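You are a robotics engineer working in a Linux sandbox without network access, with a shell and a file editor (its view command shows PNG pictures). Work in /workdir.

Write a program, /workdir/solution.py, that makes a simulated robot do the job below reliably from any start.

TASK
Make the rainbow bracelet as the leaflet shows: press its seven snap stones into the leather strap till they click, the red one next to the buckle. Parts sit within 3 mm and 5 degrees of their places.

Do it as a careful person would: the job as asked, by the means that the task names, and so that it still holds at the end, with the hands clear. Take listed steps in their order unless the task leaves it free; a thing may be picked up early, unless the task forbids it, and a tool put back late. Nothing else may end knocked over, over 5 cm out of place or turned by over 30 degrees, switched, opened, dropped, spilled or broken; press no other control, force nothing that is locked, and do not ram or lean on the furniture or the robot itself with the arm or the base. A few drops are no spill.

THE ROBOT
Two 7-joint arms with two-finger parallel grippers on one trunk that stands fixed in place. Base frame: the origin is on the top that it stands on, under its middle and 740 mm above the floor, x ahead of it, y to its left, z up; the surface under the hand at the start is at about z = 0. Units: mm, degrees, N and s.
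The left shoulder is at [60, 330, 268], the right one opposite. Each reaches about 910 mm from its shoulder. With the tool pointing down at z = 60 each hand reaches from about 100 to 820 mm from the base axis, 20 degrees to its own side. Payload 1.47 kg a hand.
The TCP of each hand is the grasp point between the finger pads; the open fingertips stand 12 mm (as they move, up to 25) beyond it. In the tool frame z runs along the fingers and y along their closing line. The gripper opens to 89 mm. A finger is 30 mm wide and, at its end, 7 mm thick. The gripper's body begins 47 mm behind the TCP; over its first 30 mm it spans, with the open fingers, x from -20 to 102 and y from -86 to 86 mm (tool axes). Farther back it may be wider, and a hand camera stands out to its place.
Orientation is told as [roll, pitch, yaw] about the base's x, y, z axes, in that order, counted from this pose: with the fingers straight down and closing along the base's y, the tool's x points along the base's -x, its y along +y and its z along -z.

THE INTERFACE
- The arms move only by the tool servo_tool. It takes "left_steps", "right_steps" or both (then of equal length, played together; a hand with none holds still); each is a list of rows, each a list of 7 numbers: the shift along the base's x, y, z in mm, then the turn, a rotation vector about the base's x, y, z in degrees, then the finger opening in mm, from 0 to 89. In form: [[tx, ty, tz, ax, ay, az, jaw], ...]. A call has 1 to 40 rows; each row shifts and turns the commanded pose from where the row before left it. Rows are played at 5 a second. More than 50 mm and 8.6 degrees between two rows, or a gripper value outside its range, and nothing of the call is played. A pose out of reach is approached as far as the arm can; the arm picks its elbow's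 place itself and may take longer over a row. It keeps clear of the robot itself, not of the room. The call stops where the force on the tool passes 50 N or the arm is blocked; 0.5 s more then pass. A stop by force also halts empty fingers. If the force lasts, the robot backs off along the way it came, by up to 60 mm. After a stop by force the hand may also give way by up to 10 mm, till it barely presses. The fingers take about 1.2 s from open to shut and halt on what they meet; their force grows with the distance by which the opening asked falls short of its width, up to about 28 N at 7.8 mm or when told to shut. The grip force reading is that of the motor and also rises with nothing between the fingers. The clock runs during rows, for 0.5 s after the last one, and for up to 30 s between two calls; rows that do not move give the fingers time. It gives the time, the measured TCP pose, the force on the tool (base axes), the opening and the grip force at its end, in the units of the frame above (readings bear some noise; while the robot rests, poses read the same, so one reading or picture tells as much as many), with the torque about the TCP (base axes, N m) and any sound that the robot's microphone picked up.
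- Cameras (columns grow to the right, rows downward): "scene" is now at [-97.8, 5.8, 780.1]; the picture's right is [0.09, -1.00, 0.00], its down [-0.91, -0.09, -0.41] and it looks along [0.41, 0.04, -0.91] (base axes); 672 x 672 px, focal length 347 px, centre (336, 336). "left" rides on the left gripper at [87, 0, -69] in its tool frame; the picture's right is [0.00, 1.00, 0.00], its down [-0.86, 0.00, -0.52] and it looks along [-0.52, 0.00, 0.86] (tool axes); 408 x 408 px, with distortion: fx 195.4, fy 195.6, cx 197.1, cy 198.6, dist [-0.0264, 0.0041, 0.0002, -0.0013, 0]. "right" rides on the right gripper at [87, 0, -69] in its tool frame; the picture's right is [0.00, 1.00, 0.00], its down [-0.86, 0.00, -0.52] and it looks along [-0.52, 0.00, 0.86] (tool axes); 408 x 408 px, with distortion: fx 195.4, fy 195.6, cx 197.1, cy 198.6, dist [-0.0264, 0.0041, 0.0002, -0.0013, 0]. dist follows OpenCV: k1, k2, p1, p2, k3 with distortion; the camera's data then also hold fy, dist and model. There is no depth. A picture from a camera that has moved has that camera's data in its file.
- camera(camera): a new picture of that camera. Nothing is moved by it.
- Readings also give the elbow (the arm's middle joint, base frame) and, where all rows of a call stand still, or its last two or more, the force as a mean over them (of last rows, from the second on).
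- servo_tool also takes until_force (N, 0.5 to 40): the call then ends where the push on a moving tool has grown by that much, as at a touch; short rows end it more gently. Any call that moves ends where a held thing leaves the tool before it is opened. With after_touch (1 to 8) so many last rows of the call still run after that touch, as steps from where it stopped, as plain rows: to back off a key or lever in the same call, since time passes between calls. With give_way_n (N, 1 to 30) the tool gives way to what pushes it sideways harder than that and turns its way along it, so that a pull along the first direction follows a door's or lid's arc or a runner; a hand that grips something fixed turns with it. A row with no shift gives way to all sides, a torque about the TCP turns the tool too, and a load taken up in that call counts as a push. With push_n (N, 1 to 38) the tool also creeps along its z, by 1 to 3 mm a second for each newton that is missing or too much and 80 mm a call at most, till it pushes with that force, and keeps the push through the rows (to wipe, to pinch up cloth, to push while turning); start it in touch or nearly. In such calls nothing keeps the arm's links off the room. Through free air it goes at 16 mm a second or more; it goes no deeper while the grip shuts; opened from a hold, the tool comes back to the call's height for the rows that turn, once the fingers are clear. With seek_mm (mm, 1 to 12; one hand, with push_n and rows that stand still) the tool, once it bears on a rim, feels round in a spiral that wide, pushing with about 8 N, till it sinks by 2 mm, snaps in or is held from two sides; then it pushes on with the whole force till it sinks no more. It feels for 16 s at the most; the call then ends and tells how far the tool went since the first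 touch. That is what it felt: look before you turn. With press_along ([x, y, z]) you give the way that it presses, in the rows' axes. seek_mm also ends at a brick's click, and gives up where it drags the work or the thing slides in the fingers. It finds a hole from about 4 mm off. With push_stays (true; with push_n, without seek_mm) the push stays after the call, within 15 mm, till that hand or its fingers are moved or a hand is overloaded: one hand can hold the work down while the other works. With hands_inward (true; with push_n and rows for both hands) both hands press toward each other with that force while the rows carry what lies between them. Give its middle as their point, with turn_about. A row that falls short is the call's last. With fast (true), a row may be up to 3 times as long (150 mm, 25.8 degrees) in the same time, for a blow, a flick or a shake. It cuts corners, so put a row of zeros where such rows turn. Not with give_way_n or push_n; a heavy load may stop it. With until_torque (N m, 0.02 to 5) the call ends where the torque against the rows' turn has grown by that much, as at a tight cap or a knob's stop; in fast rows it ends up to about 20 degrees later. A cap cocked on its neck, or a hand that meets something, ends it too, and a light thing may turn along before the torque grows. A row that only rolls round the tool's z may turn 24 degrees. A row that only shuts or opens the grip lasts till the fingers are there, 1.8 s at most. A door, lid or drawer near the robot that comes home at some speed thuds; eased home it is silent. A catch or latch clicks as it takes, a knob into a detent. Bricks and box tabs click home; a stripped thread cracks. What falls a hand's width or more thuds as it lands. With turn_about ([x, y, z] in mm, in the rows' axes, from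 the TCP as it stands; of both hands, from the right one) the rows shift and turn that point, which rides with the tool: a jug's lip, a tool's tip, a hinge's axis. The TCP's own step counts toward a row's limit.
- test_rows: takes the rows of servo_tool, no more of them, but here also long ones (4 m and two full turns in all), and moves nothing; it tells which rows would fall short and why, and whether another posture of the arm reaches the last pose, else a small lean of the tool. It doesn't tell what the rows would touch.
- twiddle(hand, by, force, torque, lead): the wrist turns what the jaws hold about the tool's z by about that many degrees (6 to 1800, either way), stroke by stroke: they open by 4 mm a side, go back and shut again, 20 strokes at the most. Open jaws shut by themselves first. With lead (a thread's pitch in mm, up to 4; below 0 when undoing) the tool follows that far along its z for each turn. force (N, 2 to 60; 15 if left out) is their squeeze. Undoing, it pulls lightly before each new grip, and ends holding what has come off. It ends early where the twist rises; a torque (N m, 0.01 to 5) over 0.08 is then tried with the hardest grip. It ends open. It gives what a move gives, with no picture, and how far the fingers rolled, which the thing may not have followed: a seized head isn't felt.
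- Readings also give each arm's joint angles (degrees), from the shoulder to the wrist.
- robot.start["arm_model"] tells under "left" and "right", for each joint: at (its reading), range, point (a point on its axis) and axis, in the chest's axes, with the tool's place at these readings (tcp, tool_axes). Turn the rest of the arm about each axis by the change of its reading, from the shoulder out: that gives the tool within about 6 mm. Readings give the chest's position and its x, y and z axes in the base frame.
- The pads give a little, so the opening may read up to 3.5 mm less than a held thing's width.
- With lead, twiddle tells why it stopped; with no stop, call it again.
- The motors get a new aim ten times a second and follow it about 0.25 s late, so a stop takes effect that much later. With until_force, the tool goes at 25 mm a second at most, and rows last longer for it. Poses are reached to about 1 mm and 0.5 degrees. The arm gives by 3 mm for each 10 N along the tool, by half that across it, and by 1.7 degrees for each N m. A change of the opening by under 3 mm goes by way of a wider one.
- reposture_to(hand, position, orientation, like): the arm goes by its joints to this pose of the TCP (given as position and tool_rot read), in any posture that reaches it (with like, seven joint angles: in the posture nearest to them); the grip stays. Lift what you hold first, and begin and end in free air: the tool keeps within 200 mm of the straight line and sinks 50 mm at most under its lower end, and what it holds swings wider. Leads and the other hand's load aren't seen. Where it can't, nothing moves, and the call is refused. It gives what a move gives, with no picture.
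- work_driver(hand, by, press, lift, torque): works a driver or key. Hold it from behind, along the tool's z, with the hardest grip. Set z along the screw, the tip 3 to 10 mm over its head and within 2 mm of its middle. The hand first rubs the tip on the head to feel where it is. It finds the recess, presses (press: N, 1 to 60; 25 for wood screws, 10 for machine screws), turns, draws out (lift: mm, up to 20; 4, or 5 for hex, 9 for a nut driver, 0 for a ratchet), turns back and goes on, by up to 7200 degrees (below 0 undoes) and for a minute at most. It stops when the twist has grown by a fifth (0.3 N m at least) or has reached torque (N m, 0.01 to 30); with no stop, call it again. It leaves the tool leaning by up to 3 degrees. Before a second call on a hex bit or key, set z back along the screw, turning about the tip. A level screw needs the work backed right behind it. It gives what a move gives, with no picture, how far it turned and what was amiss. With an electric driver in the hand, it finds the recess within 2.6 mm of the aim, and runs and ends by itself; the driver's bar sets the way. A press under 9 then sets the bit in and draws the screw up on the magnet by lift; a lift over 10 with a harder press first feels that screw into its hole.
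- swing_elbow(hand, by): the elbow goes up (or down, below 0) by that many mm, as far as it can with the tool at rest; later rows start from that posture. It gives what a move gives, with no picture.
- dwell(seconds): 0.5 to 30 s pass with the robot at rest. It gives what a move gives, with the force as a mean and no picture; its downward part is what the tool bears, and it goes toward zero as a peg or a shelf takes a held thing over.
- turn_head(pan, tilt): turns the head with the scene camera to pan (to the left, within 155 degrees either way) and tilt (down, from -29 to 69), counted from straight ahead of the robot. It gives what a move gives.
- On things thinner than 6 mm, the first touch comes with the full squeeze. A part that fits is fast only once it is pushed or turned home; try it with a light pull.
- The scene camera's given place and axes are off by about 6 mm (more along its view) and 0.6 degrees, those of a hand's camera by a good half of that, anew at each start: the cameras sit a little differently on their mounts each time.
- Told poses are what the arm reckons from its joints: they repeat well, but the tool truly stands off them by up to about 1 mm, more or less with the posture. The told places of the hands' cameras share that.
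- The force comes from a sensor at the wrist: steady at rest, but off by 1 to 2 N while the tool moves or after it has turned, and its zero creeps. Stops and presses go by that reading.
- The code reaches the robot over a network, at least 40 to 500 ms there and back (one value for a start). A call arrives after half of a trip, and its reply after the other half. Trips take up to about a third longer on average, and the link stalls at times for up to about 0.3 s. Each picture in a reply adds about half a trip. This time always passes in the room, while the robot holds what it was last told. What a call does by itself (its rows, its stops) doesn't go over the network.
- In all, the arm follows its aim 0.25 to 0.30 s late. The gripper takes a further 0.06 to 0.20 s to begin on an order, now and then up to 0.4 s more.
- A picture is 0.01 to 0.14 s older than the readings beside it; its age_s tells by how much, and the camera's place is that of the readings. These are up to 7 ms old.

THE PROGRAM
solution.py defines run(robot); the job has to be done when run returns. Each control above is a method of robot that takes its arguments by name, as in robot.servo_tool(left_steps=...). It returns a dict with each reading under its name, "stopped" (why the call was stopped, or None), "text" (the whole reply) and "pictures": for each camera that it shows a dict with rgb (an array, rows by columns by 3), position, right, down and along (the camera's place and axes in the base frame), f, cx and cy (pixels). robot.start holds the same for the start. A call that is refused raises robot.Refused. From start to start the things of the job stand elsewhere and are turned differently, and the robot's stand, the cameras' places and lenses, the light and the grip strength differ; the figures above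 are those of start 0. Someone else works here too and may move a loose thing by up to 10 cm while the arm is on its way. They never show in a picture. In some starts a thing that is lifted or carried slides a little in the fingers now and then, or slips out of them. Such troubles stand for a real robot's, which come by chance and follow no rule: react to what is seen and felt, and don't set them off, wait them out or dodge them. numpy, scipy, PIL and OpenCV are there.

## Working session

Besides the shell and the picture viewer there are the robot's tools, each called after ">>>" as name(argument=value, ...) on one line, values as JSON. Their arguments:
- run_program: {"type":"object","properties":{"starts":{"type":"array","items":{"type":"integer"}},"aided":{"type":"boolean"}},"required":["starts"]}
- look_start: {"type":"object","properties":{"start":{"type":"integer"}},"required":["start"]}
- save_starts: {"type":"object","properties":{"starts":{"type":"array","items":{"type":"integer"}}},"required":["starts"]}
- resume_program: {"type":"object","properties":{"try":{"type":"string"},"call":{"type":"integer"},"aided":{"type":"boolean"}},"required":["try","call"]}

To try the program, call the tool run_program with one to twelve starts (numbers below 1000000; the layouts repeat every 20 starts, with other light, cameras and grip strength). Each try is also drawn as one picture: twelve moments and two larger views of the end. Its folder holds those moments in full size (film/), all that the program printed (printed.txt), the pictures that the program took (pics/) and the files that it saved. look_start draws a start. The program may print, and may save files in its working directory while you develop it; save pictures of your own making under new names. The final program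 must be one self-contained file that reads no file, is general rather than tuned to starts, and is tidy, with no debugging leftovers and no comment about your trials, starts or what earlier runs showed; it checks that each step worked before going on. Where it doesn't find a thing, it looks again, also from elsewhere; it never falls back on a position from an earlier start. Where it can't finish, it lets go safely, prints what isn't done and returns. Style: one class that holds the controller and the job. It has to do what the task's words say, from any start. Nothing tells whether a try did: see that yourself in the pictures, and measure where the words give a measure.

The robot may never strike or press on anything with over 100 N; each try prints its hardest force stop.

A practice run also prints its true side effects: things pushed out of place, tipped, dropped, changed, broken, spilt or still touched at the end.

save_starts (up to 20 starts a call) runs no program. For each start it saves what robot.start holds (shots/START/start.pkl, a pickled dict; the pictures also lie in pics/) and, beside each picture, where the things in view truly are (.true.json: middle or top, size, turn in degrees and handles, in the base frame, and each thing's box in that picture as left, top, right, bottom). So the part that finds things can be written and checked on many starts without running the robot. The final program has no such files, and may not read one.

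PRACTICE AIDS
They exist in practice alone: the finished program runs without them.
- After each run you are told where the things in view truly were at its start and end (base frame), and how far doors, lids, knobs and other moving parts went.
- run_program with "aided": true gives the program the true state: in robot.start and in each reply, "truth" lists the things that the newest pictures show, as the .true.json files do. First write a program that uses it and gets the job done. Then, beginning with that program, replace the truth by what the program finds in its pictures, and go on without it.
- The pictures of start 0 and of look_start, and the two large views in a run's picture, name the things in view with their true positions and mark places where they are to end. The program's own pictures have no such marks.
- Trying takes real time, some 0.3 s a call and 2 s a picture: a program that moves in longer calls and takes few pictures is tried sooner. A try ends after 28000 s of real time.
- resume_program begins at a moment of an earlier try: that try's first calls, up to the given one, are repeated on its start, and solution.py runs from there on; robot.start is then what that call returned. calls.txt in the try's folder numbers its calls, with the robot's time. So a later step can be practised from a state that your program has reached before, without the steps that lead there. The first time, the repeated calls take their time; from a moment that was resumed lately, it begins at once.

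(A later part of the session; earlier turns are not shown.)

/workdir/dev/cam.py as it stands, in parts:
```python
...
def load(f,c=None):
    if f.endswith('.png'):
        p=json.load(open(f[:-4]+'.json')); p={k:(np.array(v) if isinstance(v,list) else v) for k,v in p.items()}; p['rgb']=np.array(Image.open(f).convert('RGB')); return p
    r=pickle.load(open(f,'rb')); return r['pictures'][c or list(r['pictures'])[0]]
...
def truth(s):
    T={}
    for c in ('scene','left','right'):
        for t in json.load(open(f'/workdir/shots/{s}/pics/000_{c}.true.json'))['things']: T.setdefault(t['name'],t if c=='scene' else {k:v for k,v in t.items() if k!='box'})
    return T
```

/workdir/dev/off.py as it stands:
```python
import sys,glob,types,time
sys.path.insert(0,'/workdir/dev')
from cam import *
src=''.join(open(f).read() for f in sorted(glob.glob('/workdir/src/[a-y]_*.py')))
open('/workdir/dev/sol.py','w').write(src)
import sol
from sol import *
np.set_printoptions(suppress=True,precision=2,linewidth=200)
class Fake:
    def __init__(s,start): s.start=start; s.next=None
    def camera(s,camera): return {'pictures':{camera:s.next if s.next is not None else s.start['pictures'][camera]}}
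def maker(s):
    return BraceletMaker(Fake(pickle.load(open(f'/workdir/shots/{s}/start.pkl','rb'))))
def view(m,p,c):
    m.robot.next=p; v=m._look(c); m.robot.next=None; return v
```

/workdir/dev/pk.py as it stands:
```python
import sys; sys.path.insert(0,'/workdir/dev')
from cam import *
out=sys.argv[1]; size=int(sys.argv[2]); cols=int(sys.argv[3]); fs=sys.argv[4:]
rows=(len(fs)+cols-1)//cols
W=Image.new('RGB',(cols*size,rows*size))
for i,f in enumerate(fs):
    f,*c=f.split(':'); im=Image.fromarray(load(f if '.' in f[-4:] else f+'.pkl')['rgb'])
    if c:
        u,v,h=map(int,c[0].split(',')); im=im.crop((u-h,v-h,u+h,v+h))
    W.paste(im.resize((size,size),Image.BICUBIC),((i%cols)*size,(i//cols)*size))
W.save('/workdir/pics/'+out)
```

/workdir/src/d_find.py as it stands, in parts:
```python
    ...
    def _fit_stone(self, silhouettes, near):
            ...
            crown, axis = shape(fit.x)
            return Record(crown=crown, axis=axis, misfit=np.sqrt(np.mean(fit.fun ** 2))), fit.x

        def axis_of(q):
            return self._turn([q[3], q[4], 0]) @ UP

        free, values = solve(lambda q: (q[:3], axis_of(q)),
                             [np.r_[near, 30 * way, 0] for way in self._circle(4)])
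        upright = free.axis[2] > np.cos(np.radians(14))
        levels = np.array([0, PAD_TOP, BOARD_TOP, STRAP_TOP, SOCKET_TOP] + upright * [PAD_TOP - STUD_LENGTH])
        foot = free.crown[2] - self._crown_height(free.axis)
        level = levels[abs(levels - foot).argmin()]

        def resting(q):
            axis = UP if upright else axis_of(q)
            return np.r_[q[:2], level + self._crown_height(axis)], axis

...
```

```bash
cd /workdir && sed -i 's/upright = free.axis\[2\] > np.cos(np.radians(14))/upright = bool(free.axis[2] > np.cos(np.radians(14)))/' src/d_find.py && cd dev && python t.py; python - <<'E'
import pickle,json
s=pickle.load(open('/workdir/shots/0/start.pkl','rb'))
print({k:v for k,v in s.items() if k not in('pictures','text','arm_model')})
print(json.dumps(s['arm_model']))
print(s['text'][:1500])
E
```

```text
17 [  3.07   0.4    2.89   0.05   0.28  -0.07 174.49  90.52  -0.14] 0.13768556227806558
yellow [243.  92.   8.] ['a1', 'a2', 'a3', 'a4']
   9.5 6 [242.56  92.4   10.18  -2.02  -8.86   0.21] 0.268
   9.3 6 [242.57  92.4   10.15  -1.99  -8.51   0.41] 0.262
   9.3 5 [242.53  92.39  10.34  -2.03  -9.32   0.43] 0.276
   9.3 7 [242.61  92.4    9.93  -2.21  -7.47   0.38] 0.251
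      a1 a2 [242.84  92.42  10.  ] [0. 0. 0.] 0.32
      a1 a3 [242.54  92.32  10.  ] [0. 0. 0.] 0.26
      a1 a4 [242.76  92.41  10.  ] [0. 0. 0.] 0.36
      a2 a3 [242.49  92.32  10.  ] [0. 0. 0.] 0.31
      a2 a4 [242.71  92.55  10.  ] [0. 0. 0.] 0.32
      a3 a4 [242.5  92.4  10. ] [0. 0. 0.] 0.32
purple [226.  38.   8.] ['a1', 'a2', 'a3', 'a4']
   9.5 6 [225.87  38.22  10.06  -7.03  -1.59   0.22] 0.3
   9.3 6 [225.87  38.22  10.04  -6.67  -1.35   0.41] 0.299
   9.3 5 [225.86  38.24  10.2   -7.32  -1.66   0.43] 0.296
   9.3 7 [225.87  38.2    9.9   -6.35  -0.92   0.39] 0.311
      a1 a2 [226.03  38.13  10.  ] [0. 0. 0.] 0.21
      a1 a3 [225.82  38.17  10.  ] [0. 0. 0.] 0.29
      a1 a4 [225.91  38.22  10.  ] [0. 0. 0.] 0.35
      a2 a3 [225.88  38.14  10.  ] [0. 0. 0.] 0.32
      a2 a4 [225.96  38.22  10.  ] [0. 0. 0.] 0.38
      a3 a4 [225.6   38.37  10.  ] [0. 0. 0.] 0.38
green [259. 319.   8.] ['a1', 'a2', 'g1', 'g2', 'g3', 'b1', 'b2', 'b3', 'j60']
   9.5 6 [258.76 319.62   9.84  11.23  -0.45   0.13] 0.457
   9.3 6 [258.76 319.63   9.8   10.38  -0.31   0.33] 0.458
   9.3 5 [258.75 319.53  10.1   12.58  -0.63   0.32] 0.452
   9.3 7 [258.78 319.73   9.4    7.75   0.09   0.31] 0.474
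      a1 a2 [258.11 316.98  10.  ] [0. 0. 0.] 0.52
      a1 g1 [258.71 320.52   8.29] [ 9.41 -0.68  0.  ] 0.49
      a1 g2 [258.63 317.81  10.  ] [0. 0. 0.] 0.7
      a1 g3 [258.45 317.56  10.  ] [0. 0. 0.] 0.62
      a1 b1 [259.6  320.59   8.28] [10.86 -7.93  0.  ] 0.42
      a1 b2 [259.35 322.45   7.14] [10.07 -1.05  0.  ] 0.54
blue [323. 226.   9.] ['a1', 'g1', 'g2', 'b1', 'b2', 'b3', 'j60']
   9.5 6 [323.1  227.59  10.77 -28.71  -6.65   0.36] 0.273
   9.3 6 [323.12 227.56  10.71 -29.53  -5.91   0.56] 0.263
   9.3 5 [322.97 227.71  11.13 -27.25  -7.92   0.55] 0.296
   9.3 7 [323.21 227.38  10.29 -31.68  -3.92   0.53] 0.267
      a1 g1 [323.41 227.51  10.1 ] [-26.74  -7.69   0.  ] 0.22
      a1 g2 [323.64 228.17  10.15] [-25.61  -7.17   0.  ] 0.25
      a1 b1 [323.53 227.49  10.07] [-27.81  -7.03   0.  ] 0.27
      a1 b2 [323.59 227.67  10.09] [-27.96  -7.49   0.  ] 0.23
      a1 b3 [323.61 227.81  10.19] [-29.08  -7.11   0.  ] 0.3
      a1 j60 [323.66 228.09  10.17] [-25.25  -6.7    0.  ] 0.27
{'stopped': None, 'clock': 0.0, 'left_position': [391.1, 247.6, 303.4], 'left_tool_rot': [0.0, -0.1, 0.1], 'left_force': [0.0, 0.0, 0.0], 'left_torque': [0.0, 0.0, 0.0], 'left_finger_gap': 88.8, 'left_grip_force': 0.0, 'left_joint angles': [80.6, -46.0, -46.6, 128.0, -31.7, 87.8, -134.3], 'left_elbow': [66.9, 519.9, 497.0], 'right_position': [384.6, -75.3, 326.5], 'right_tool_rot': [0.0, 0.0, 0.0], 'right_force': [0.0, 0.0, 0.0], 'right_torque': [0.0, 0.0, 0.0], 'right_finger_gap': 88.8, 'right_grip_force': 0.1, 'right_joint angles': [40.4, -13.0, -2.1, 114.4, -0.5, 78.5, -141.4], 'right_elbow': [50.4, -341.0, 564.9], 'chest position': [0.1, 0.0, 268.2], 'chest axes': [[1.0, 0.0004, 0.0], [-0.0004, 1.0, 0.0], [0.0, 0.0, 1.0]], 'head pan, tilt': [5.4, 65.5]}
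{"left": {"at": [80.61, -46.03, -46.62, 127.98, -31.66, 87.81, -134.27], "range": [[-175.0, 175.0], [-116.0, 118.0], [-175.0, 175.0], [-3.0, 181.0], [-175.0, 175.0], [-95.0, 178.0], [-175.0, 175.0]], "point": [[60.0, 330.0, 0.0], [60.0, 330.0, 0.0], [25.6, 538.0, 203.5], [67.3, 519.6, 229.4], [337.4, 301.5, 282.5], [337.4, 301.5, 282.5], [390.7, 247.2, 185.6]], "axis": [[0.0, 0.0, -1.0], [0.9866, 0.1632, 0.0], [0.1174, -0.71, -0.6943], [0.5953, 0.61, -0.5231], [-0.6988, 0.7143, 0.0377], [0.7149, 0.6993, 0.0017], [-0.0017, -0.0008, 1.0]], "slides": [false, false, false, false, false, false, false], "tcp": [391.0, 247.4, 35.8], "tool_axes": [[-1.0, -0.0016, -0.0017], [-0.0016, 1.0, 0.0008], [0.0017, 0.0008, -1.0]]}, "right": {"at": [40.45, -12.99, -2.06, 114.41, -0.5, 78.54, -141.42], "range": [[-175.0, 175.0], [-116.0, 118.0], [-175.0, 175.0], [-3.0, 181.0], [-175.0, 175.0], [-95.0, 178.0], [-175.0, 175.0]], "point": [[60.0, -330.0, 0.0], [60.0, -330.0, 0.0], [9.9, -372.7, 285.5], [50.0, -341.0, 297.3], [325.1, -122.8, 305.4], [325.1, -122.8, 305.4], [384.6, -75.5, 208.5]], "axis": [[0.0, 0.0, 1.0], [-0.6487, 0.761, 0.0], [-0.1711, -0.1458, 0.9744], [-0.6216, 0.7833, 0.0081], [0.7668, 0.6105, -0.1982], [-0.623, 0.7823, -0.0005], [0.0007, -0.0001, -1.0]], "slides": [false, false, false, false, false, false, false], "tcp": [384.7, -75.5, 58.7], "tool_axes": [[-1.0, 0.0008, -0.0007], [0.0008, 1.0, -0.0001], [0.0007, -0.0001, -1.0]]}}
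clock: 0.0
left_position: [391.1, 247.6, 303.4]
left_tool_rot: [0.0, -0.1, 0.1]
left_force: [0.0, 0.0, 0.0]
left_torque: [0.0, 0.0, 0.0]
left_finger_gap: 88.8
left_grip_force: 0.0
left_joint angles: [80.6, -46.0, -46.6, 128.0, -31.7, 87.8, -134.3]
left_elbow: [66.9, 519.9, 497.0]
right_position: [384.6, -75.3, 326.5]
right_tool_rot: [0.0, 0.0, 0.0]
right_force: [0.0, 0.0, 0.0]
right_torque: [0.0, 0.0, 0.0]
right_finger_gap: 88.8
right_grip_force: 0.1
right_joint angles: [40.4, -13.0, -2.1, 114.4, -0.5, 78.5, -141.4]
right_elbow: [50.4, -341.0, 564.9]
chest position: [0.1, 0.0, 268.2]
chest axes: [[1.0, 0.0004, 0.0], [-0.0004, 1.0, 0.0], [0.0, 0.0, 1.0]]
head pan, tilt: [5.4, 65.5]
```

View /workdir/start0/pics/000_scene.png

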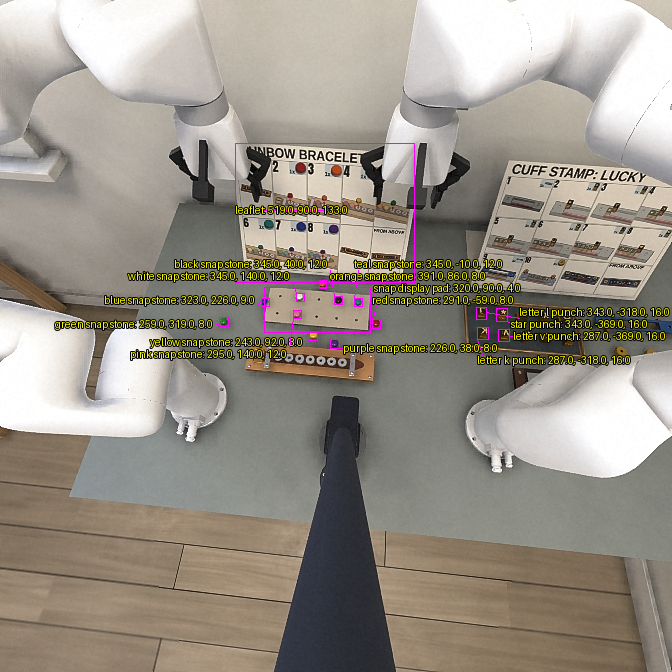

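```bash
cd /workdir/dev && python - <<'E'
from cam import *
for s in range(20):
    T=truth(s)
    print(s,' '.join(f"{n.split()[0][:3]}({t['centre'][0]:.0f},{t['centre'][1]:.0f},{t['centre'][2]:.0f}{',T%d'%t['tilt'] if t.get('tilt',0)>3 else ''})" for n,t in sorted(T.items()) if 'centre' in t))
print(json.dumps(truth(0),indent=0)[:200]); print(list(truth(0)))
E
ls ../runs/007_start3 ../pics
```

```text
0 bla(345,40,12) blu(323,226,9,T34) gre(259,319,8) lea(519,90,133) let(287,-318,16) let(343,-318,16) let(287,-369,16) ora(391,86,8) pin(295,140,12) pur(226,38,8) red(291,-59,8) sna(320,90,4) sta(343,-369,16) tea(345,-10,12) whi(345,140,12) yel(243,92,8)
1 bla(345,90,12) blu(234,212,8) gre(274,322,8) lea(517,134,133) let(287,-268,16) let(343,-268,16) let(287,-319,16) ora(345,140,12) pin(295,190,12) pur(233,70,8) red(255,14,8) sna(320,140,4) sta(343,-319,16) tea(366,-59,8) whi(345,190,12) yel(259,142,8)
2 bla(445,40,12) blu(324,208,8) gre(409,313,8) lea(619,90,133) let(387,-318,16) let(443,-318,16) let(387,-369,16) ora(498,74,8) pin(395,140,12) pur(322,50,8) red(338,-25,8) sna(420,90,4) sta(443,-369,16) tea(470,-76,8) whi(445,140,12) yel(395,90,12)
3 bla(245,-10,12) blu(126,151,8) gre(264,226,8) lea(421,21,133) let(187,-368,16) let(243,-368,16) ora(293,-20,8) pin(195,90,12) pur(140,-82,8) red(195,-60,12) sna(220,40,4) sta(243,-419,16) tea(245,-60,12) whi(245,90,12) yel(132,99,8)
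4 bla(395,40,12) blu(324,289,8) gre(424,248,8) lea(569,90,133) let(337,-318,16) let(393,-318,16) let(337,-369,16) ora(444,65,8) pin(345,140,12) pur(291,39,8) red(293,-78,8) sna(370,90,4) sta(393,-369,16) tea(395,-10,12) whi(395,140,12) yel(345,90,12)
5 bla(395,-10,12) blu(337,202,8) gre(378,220,8) lea(571,17,133) let(337,-368,16) let(393,-368,16) let(337,-419,16) ora(434,37,8) pin(345,90,12) pur(279,-40,8) red(345,-60,12) sna(370,40,4) sta(393,-419,16) tea(425,-133,8) whi(395,90,12) yel(345,40,12)
6 bla(345,-10,12) blu(291,208,8) gre(319,291,8) lea(519,40,133) let(287,-368,16) let(343,-368,16) let(287,-419,16) ora(393,70,8) pin(295,90,12) pur(295,-10,12) red(249,-96,8) sna(320,40,4) sta(343,-419,16) tea(297,-114,8) whi(345,90,12) yel(295,40,12)
7 bla(303,-8,12) blu(249,176,9,T33) gre(212,219,8) lea(471,76,133) let(237,-368,16) let(293,-368,16) let(237,-419,16) ora(333,28,9,T34) pin(249,90,12) pur(189,27,8) red(107,-180,8) sna(276,41,4) sta(293,-419,16) tea(253,-142,8) whi(299,92,12) yel(251,40,12)
8 bla(395,-10,12) blu(301,219,8) gre(366,259,8) lea(571,-36,133) let(337,-368,16) let(393,-368,16) let(337,-419,16) ora(434,49,8) pin(345,90,12) pur(275,-33,8) red(241,-138,8) sna(370,40,4) sta(393,-419,16) tea(301,-190,8) whi(395,90,12) yel(290,81,8)
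9 bla(345,90,12) blu(187,374,8) gre(287,402,8) lea(520,118,133) let(287,-268,16) let(343,-268,16) let(287,-319,16) ora(395,171,8) pin(295,190,12) pur(295,90,12) red(206,-54,8) sna(320,140,4) sta(343,-319,16) tea(332,4,9,T34) whi(345,190,12) yel(115,128,8)
10 bla(343,-1,12) blu(228,127,8) gre(342,149,12) lea(512,-69,133) let(343,-470,16) let(343,-521,16) ora(343,49,12) pin(293,99,12) pur(228,-96,8) red(209,-173,8) sna(318,49,4) sta(343,-419,16) tea(256,-138,8) whi(343,99,12) yel(226,-4,8)
11 bla(295,-110,12) blu(198,-47,8) gre(347,109,8) lea(456,-180,133) let(237,-468,16) let(293,-468,16) ora(295,-60,12) pin(245,-10,12) pur(198,-3,8) red(194,-148,8) sna(270,-60,4) sta(293,-519,16) tea(314,-242,8) whi(295,-10,12) yel(245,-60,12)
12 bla(303,-72,12) blu(173,64,8) gre(280,76,12) lea(464,-29,133) let(293,-418,16) let(293,-520,16) ora(333,-14,8) pin(238,20,12) pur(253,-79,12) red(139,-203,8) sna(271,-26,4) sta(293,-469,16) tea(317,-225,8) whi(288,27,12) yel(172,-28,8)
13 bla(295,40,12) blu(172,204,8) gre(181,351,8) lea(469,90,133) let(237,-318,16) let(293,-318,16) let(237,-369,16) ora(342,76,8) pin(245,140,12) pur(199,46,8) red(201,-62,8) sna(270,90,4) sta(293,-369,16) tea(257,-78,8) whi(295,140,12) yel(171,117,8)
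14 bla(409,49,12) blu(350,196,12) gre(417,287,8) lea(569,90,133) let(337,-318,16) let(393,-318,16) let(337,-369,16) ora(406,99,12) pin(353,146,12) pur(290,12,8) red(221,-94,8) sna(381,98,4) sta(393,-369,16) tea(317,-194,8) whi(403,149,12) yel(292,97,8)
15 bla(395,-10,12) blu(280,130,8) gre(395,140,12) lea(553,23,133) let(337,-368,16) let(393,-368,16) let(337,-419,16) ora(395,40,12) pin(345,90,12) pur(314,-35,9,T33) red(245,-212,8) sna(370,40,4) sta(393,-419,16) tea(372,-179,8) whi(395,90,12) yel(288,38,8)
16 bla(395,-10,12) blu(291,134,8) gre(296,267,8) lea(560,124,133) let(337,-368,16) let(393,-368,16) let(337,-419,16) ora(395,40,12) pin(345,90,12) pur(345,-10,12) red(274,-103,8) sna(370,40,4) sta(393,-419,16) tea(354,-188,8) whi(395,90,12) yel(292,-14,8)
17 bla(295,40,12) blu(194,227,8) gre(326,216,9,T33) lea(472,36,133) let(237,-318,16) let(293,-318,16) let(237,-369,16) ora(342,96,8) pin(245,140,12) pur(251,-46,9,T33) red(229,-84,8) sna(270,90,4) sta(293,-369,16) tea(229,-129,8) whi(295,140,12) yel(195,60,8)
18 bla(345,-10,12) blu(226,188,8) gre(340,222,8) lea(521,76,133) let(287,-368,16) let(343,-368,16) ora(376,49,9,T32) pin(295,90,12) pur(295,-10,12) red(226,-74,8) sna(320,40,4) sta(343,-419,16) tea(358,-145,8) whi(345,90,12) yel(241,71,8)
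19 bla(395,90,12) blu(236,375,8) gre(303,387,8) lea(569,140,133) let(337,-268,16) let(393,-268,16) let(337,-319,16) ora(446,152,8) pin(345,190,12) pur(314,100,9,T34) red(299,23,8) sna(370,140,4) sta(393,-319,16) tea(447,74,8) whi(395,190,12) yel(345,140,12)
{
"red snap stone": {
"name": "red snap stone",
"centre": [
291.0,
-59.0,
8.0
],
"size": [
20.0,
20.0,
16.0
],
"yaw": -24.0,
"tilt": 0,
"foot_top_z": [
0.0,
16.0
],
"box": [
372,
319,
380,
328
]
},
"o
['red snap stone', 'orange snap stone', 'yellow snap stone', 'green snap stone', 'teal snap stone', 'blue snap stone', 'purple snap stone', 'leaflet', 'white snap stone', 'pink snap stone', 'black snap stone', 'snap display pad', 'letter l punch', 'letter k punch', 'star punch', 'letter v punch']
../pics:
a.png
b.png
m0.png
m1.png
m2.png
m3.png
z0.png

../runs/007_start3:
calls.txt
film
film.png
pics
printed.txt
red0.pkl
red2.pkl
red3.pkl
red6.pkl
solution.py
teal0.pkl
teal2.pkl
teal3.pkl
teal6.pkl
```

```bash
cd /workdir && ls runs/004_start0 runs/005_start0 runs/005_start0/film && python dev/pk.py a.png 408 3 runs/004_start0/a1 runs/004_start0/a3 runs/004_start0/g2 runs/004_start0/b2 runs/007_start3/teal2 runs/007_start3/teal3 runs/007_start3/teal6 runs/007_start3/red3 runs/007_start3/red6
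```

```text
runs/004_start0:
a1.pkl
a2.pkl
a3.pkl
a4.pkl
b1.pkl
b2.pkl
b3.pkl
calls.txt
f1.pkl
f2.pkl
film
film.png
g1.pkl
g2.pkl
g3.pkl
j0.pkl
j20.pkl
j30.pkl
j40.pkl
j60.pkl
j89.pkl
pics
printed.txt
solution.py

runs/005_start0:
calls.txt
film
film.png
green0.pkl
green1.pkl
green2.pkl
green3.pkl
green4.pkl
green5.pkl
green6.pkl
pics
printed.txt
solution.py
teal0.pkl
teal1.pkl
teal2.pkl
teal3.pkl
teal4.pkl
teal5.pkl
teal6.pkl
yellow0.pkl
yellow1.pkl
yellow2.pkl
yellow3.pkl
yellow4.pkl
yellow5.pkl
yellow6.pkl

runs/005_start0/film:
00_0s.png
01_12s.png
02_17s.png
03_28s.png
04_33s.png
05_45s.png
06_50s.png
07_61s.png
08_66s.png
09_78s.png
10_84s.png
11_97s.png
```

View /workdir/pics/a.png

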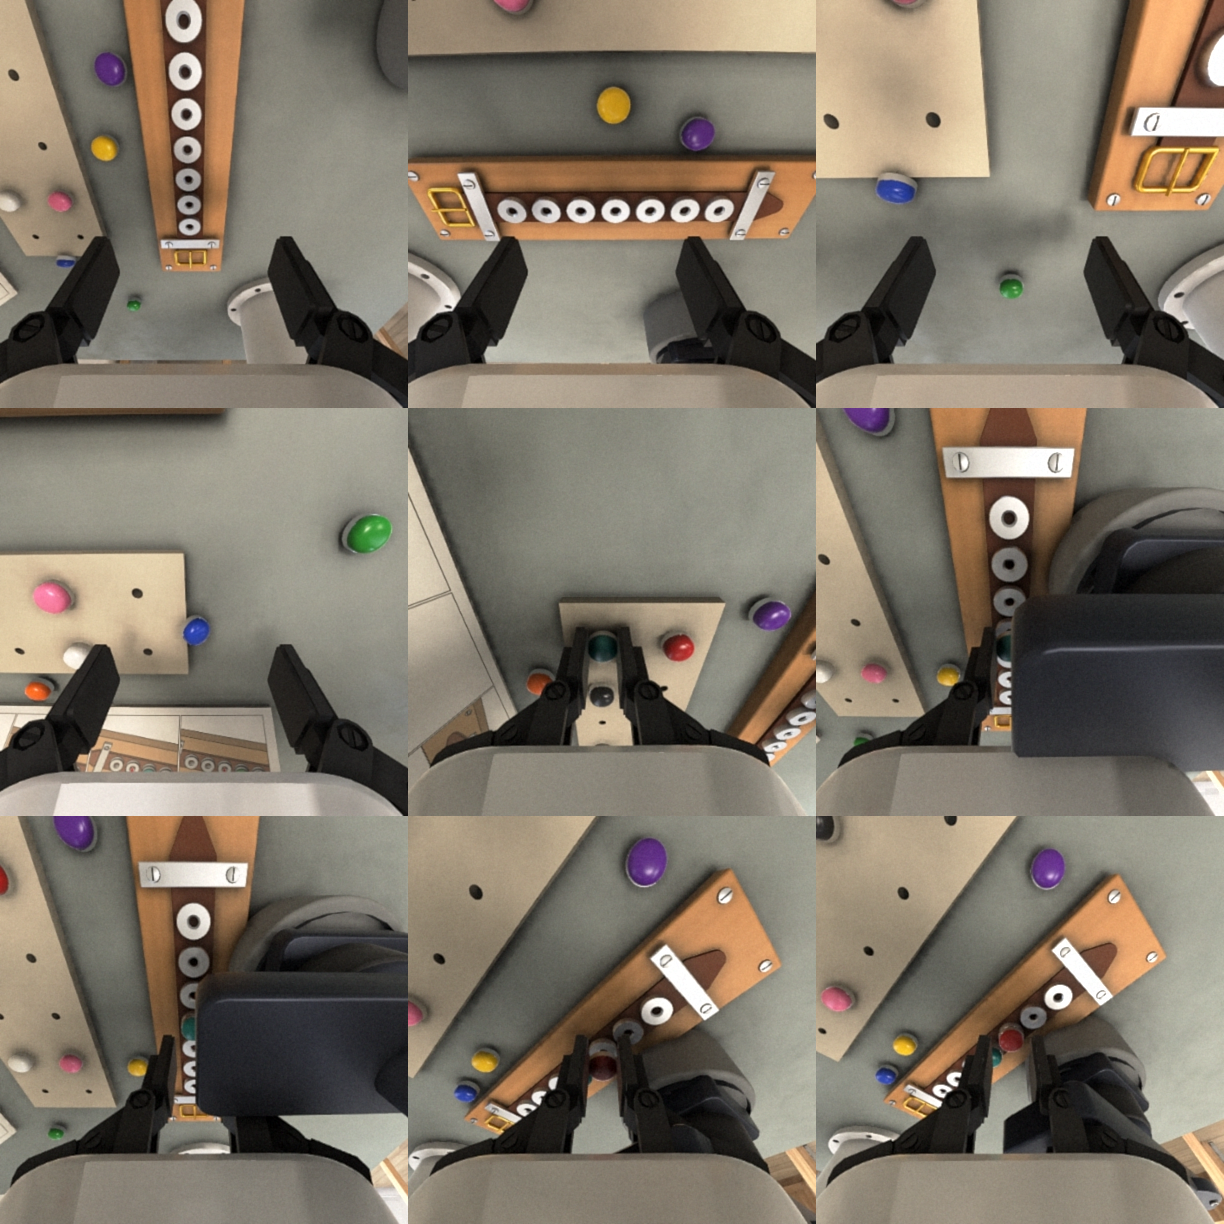

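View /workdir/runs/007_start3/film.png

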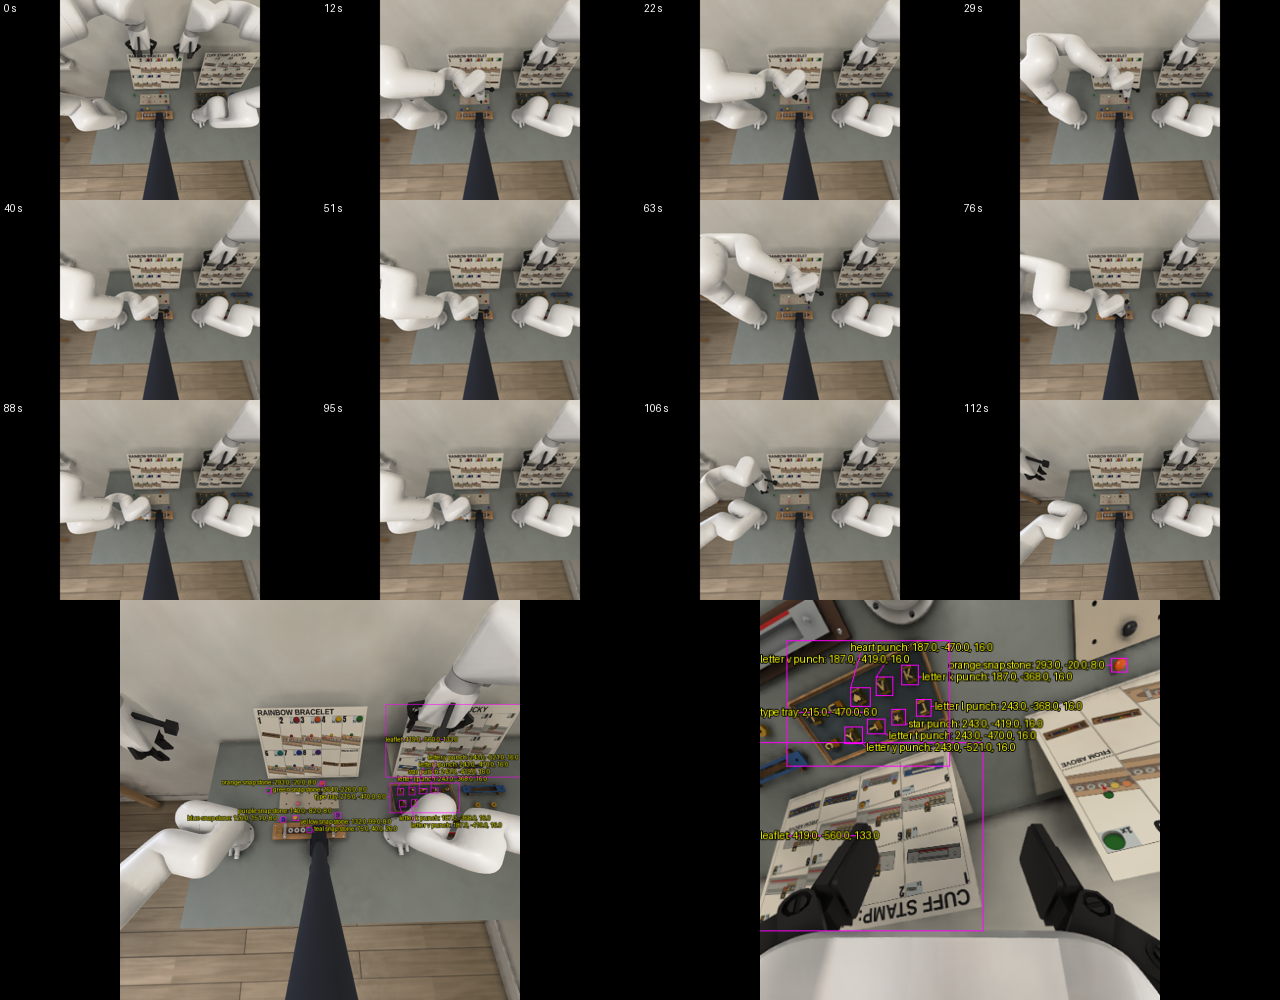

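```bash
cd /workdir && python - <<'E'
import pickle
for s in (0,1,2,3,7,11,19,20,23,43):
    r=pickle.load(open(f'shots/{s}/start.pkl','rb'))
    print(s,r['left_position'],r['left_tool_rot'],r['left_joint angles'][6],r['right_position'],r['right_joint angles'][6],r['head pan, tilt'],r['chest position'])
E
grep TEST runs/007_start3/printed.txt | cut -c1-150; grep -h -i "fall short" runs/00[36]*/printed.txt | head -3 | cut -c1-600; grep -h heard runs/00[57]*/printed.txt | cut -c1-330; head -5 runs/007_start3/calls.txt | cut -c1-200
```

```text
0 [391.1, 247.6, 303.4] [0.0, -0.1, 0.1] -134.3 [384.6, -75.3, 326.5] -141.4 [5.4, 65.5] [0.1, 0.0, 268.2]
1 [352.6, 299.2, 348.7] [0.0, 0.1, 0.0] -148.4 [459.8, -47.2, 254.9] -144.5 [22.9, 61.5] [-0.1, -0.1, 268.0]
2 [409.9, 214.9, 289.4] [0.0, 0.0, 0.1] -155.7 [436.2, -156.7, 297.2] -139.2 [18.0, 52.0] [-0.1, 0.0, 267.9]
3 [380.5, 91.6, 350.2] [-0.1, 0.0, 0.0] -140.7 [425.8, -181.6, 289.2] -139.4 [-1.3, 68.3] [0.0, -0.0, 268.0]
7 [387.8, 56.2, 286.0] [0.0, 0.0, 0.0] -141.1 [387.7, -252.7, 342.7] -139.0 [2.0, 67.5] [0.2, -0.2, 268.1]
11 [462.7, 6.0, 253.6] [0.0, 0.0, 0.0] -139.8 [373.9, -454.2, 338.5] 146.5 [-4.5, 65.2] [0.1, 0.1, 268.0]
19 [424.0, 393.6, 314.2] [0.0, 0.0, 0.0] 162.4 [549.4, -37.4, 273.6] -142.2 [23.8, 60.3] [-0.1, -0.2, 268.0]
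20 [405.1, 224.3, 284.4] [0.0, -0.1, 0.0] -156.3 [375.0, -113.2, 295.5] -138.8 [14.6, 63.0] [0.0, 0.1, 268.2]
23 [372.8, 121.4, 307.5] [0.0, -0.1, 0.0] -138.4 [358.6, -157.0, 320.0] -138.3 [13.2, 67.8] [0.1, 0.1, 268.0]
43 [438.6, 146.3, 255.3] [0.0, 0.0, 0.0] -152.0 [394.8, -240.6, 268.6] -137.9 [6.7, 68.2] [0.1, 0.0, 267.8]
TEST 90 30 ['11.0B', '9.0B', '7.0B', 'ok']
TEST 90 7 ['31.0B', '20.0B', '17.0B', '12.0B']
TEST 90 -18 ['21.0B', '20.0B', '17.0B', '11.0B']
TEST 90 -43 ['ok', 'ok', 'ok', 'ok']
TEST 105 30 ['21.0B', '19.0B', '17.0B', '9.0B']
TEST 105 7 ['28.0B', '20.0B', '17.0B', '12.0B']
TEST 105 -18 ['19.0B', 'ok', 'ok', 'ok']
TEST 105 -43 ['ok', 'ok', 'ok', 'ok']
TEST 120 30 ['19.0B', '12.0B', '11.0B', '9.0B']
TEST 120 7 ['21.0B', '12.0B', '7.0B', 'ok']
TEST 120 -18 ['ok', 'ok', 'ok', 'ok']
TEST 120 -43 ['ok', 'ok', 'ok', 'ok']
TEST 135 30 ['9.0B', 'ok', 'ok', 'ok']
TEST 135 7 ['28.0B', 'ok', 'ok', 'ok']
TEST 135 -18 ['ok', 'ok', 'ok', 'ok']
TEST 135 -43 ['ok', 'ok', 'ok', 'ok']
TEST 150 30 ['ok', 'ok', 'ok', 'ok']
TEST 150 7 ['ok', 'ok', 'ok', 'ok']
TEST 150 -18 ['ok', 'ok', 'ok', 'ok']
TEST 150 -43 ['ok', 'ok', 'ok', 'ok']
TEST near (181, 351) 0 ['68.0B', '47.0B', '22.0B', '34.0B']
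TEST near (181, 351) 90 ['25.0J', '12.0B', '8.0B', 'ok']
TEST near (181, 351) 180 ['25.0J', '10.0J+', 'ok', 'ok']
TEST near (187, 374) 0 ['71.0B', '47.0B', '44.0B', 'ok']
TEST near (187, 374) 90 ['16.0J', '9.0B', 'ok', 'ok']
TEST near (187, 374) 180 ['17.0J+', 'ok', 'ok', 'ok']
TEST near (236, 375) 0 ['ok', 'ok', 'ok', 'ok']
TEST near (236, 375) 90 ['ok', 'ok', 'ok', 'ok']
TEST near (236, 375) 180 ['ok', 'ok', 'ok', 'ok']
TEST near (150, 250) 0 ['89.0B', '60.0B', 'ok', 'ok']
TEST near (150, 250) 90 ['35.0J', '38.0J+', 'ok', 'ok']
TEST near (150, 250) 180 ['38.0J', '39.0J+', 'ok', 'ok']
TEST far (181, 351) ['95.0?ow 2: the arm would meet the other arm; short by 95.0 mm and 0.0 degre', '78.0B', '28.0?ow 2: the arm would meet the other 
TEST far (187, 374) ['116.0?ow 2: the arm would meet the other arm; short by 116.0 mm and 0.0 degr', '94.0?ow 2: the arm would meet the other arm; sho
TEST far (236, 375) ['70.0?ow 2: the arm would meet the other arm; short by 70.0 mm and 0.0 degre+', '6.0?2: the arm is stretched; short by 6.0 mm and
TEST far (150, 250) ['6.0B', '12.0?ow 2: the arm would meet the other arm; short by 12.0 mm and 0.0 degre', '6.0B', '29.0B']
0 [70, -30, 35] left hand would fall short: row 2 (row 2: the arm would meet the robot's body; short by 69.0 mm and 0.0 degrees; no clear posture reaches the last pose from here; it does with the tool turned by [11.0, 11.0, 0.0] degrees about the base axes) ['stopped', 'text', 'left hand would fall short', 'truth', 'pictures']
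45 [70, -30, 35] left hand would fall short: row 2 (row 2: the arm would meet the robot's body; short by 44.0 mm and 0.0 degrees; no clear posture reaches the last pose from here) ['stopped', 'text', 'left hand would fall short', 'truth', 'pictures']
90 [70, -30, 35] left hand would fall short: row 2 (row 2: the arm would meet the robot's body; short by 48.0 mm and 0.0 degrees; no clear posture reaches the last pose from here) ['stopped', 'text', 'left hand would fall short', 'truth', 'pictures']
cmd [175. 165.  40.] {'until_force': 3} t 21.2 p [174.7, 165.1, 48.8] [0.0, -0.2, 89.9] F [1.7, 1.5, -1.8] gap 20.0 27.4 stopped in row 14 (left hand): the force on the tool changed by as much as was asked; the commanded pose now lies on the row's line, as far along as the tool got {'heard': 'snap', 'stopped in row 14 (left hand
cmd [175.  165.   36.8] {} t 37.0 p [175.1, 163.9, 47.2] [0.1, -0.2, 90.1] F [-0.1, 0.3, 0.1] gap 29.6 0.1  {'left_mean force': [0.0, 0.24, 0.6], 'right_mean force': [0.19, -0.28, 0.06], 'heard': 'pop'}
cmd [175.  112.   51.3] {'push_n': 25, 'seek_mm': 5} t 93.2 p [174.6, 115.1, 47.7] [-0.5, 0.1, 90.2] F [0.1, -0.4, 0.9] gap 20.0 27.6 stopped in row 5 (left hand): it sank and bears again, or is held from two sides; the commanded pose is now the measured one {'left_mean force': [-0.11, 1.09, 8.95], 'right_mean force': [-0.04, -0
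heard: snap
cmd [75. 40. 46.] {} t 47.9 p [75.0, 40.5, 47.3] [0.2, -0.1, 90.1] F [0.4, 2.9, 5.8] gap 20.0 28.3  {'heard': 'snap'}
cmd [75. 40. 50.] {} t 55.2 p [74.2, 40.7, 50.3] [0.2, 0.0, 90.1] F [0.9, 0.9, 0.9] gap 20.0 27.6  {'heard': 'pop'}
cmd [75. 40. 30.] {'until_force': 12} t 57.4 p [74.9, 40.6, 47.2] [0.2, 0.0, 90.1] F [0.9, -0.3, 0.3] gap 20.0 28.1 stopped in row 8 (left hand): the force on the tool changed by as much as was asked; the c {'heard': 'snap'}
cmd [82.8  7.2 40. ] {'until_force': 12} t 75.8 p [82.1, 7.8, 47.8] [0.2, -0.1, 134.8] F [0.2, 1.0, 1.2] gap 20.0 28.1 stopped in row 13 (left hand): the force on the tool changed by as much as was asked; the  {'heard': 'snap'}
1 1.7 s servo_tool
2 4.8 s servo_tool
3 7.0 s servo_tool
4 7.2 s test_rows
5 7.4 s test_rows
```

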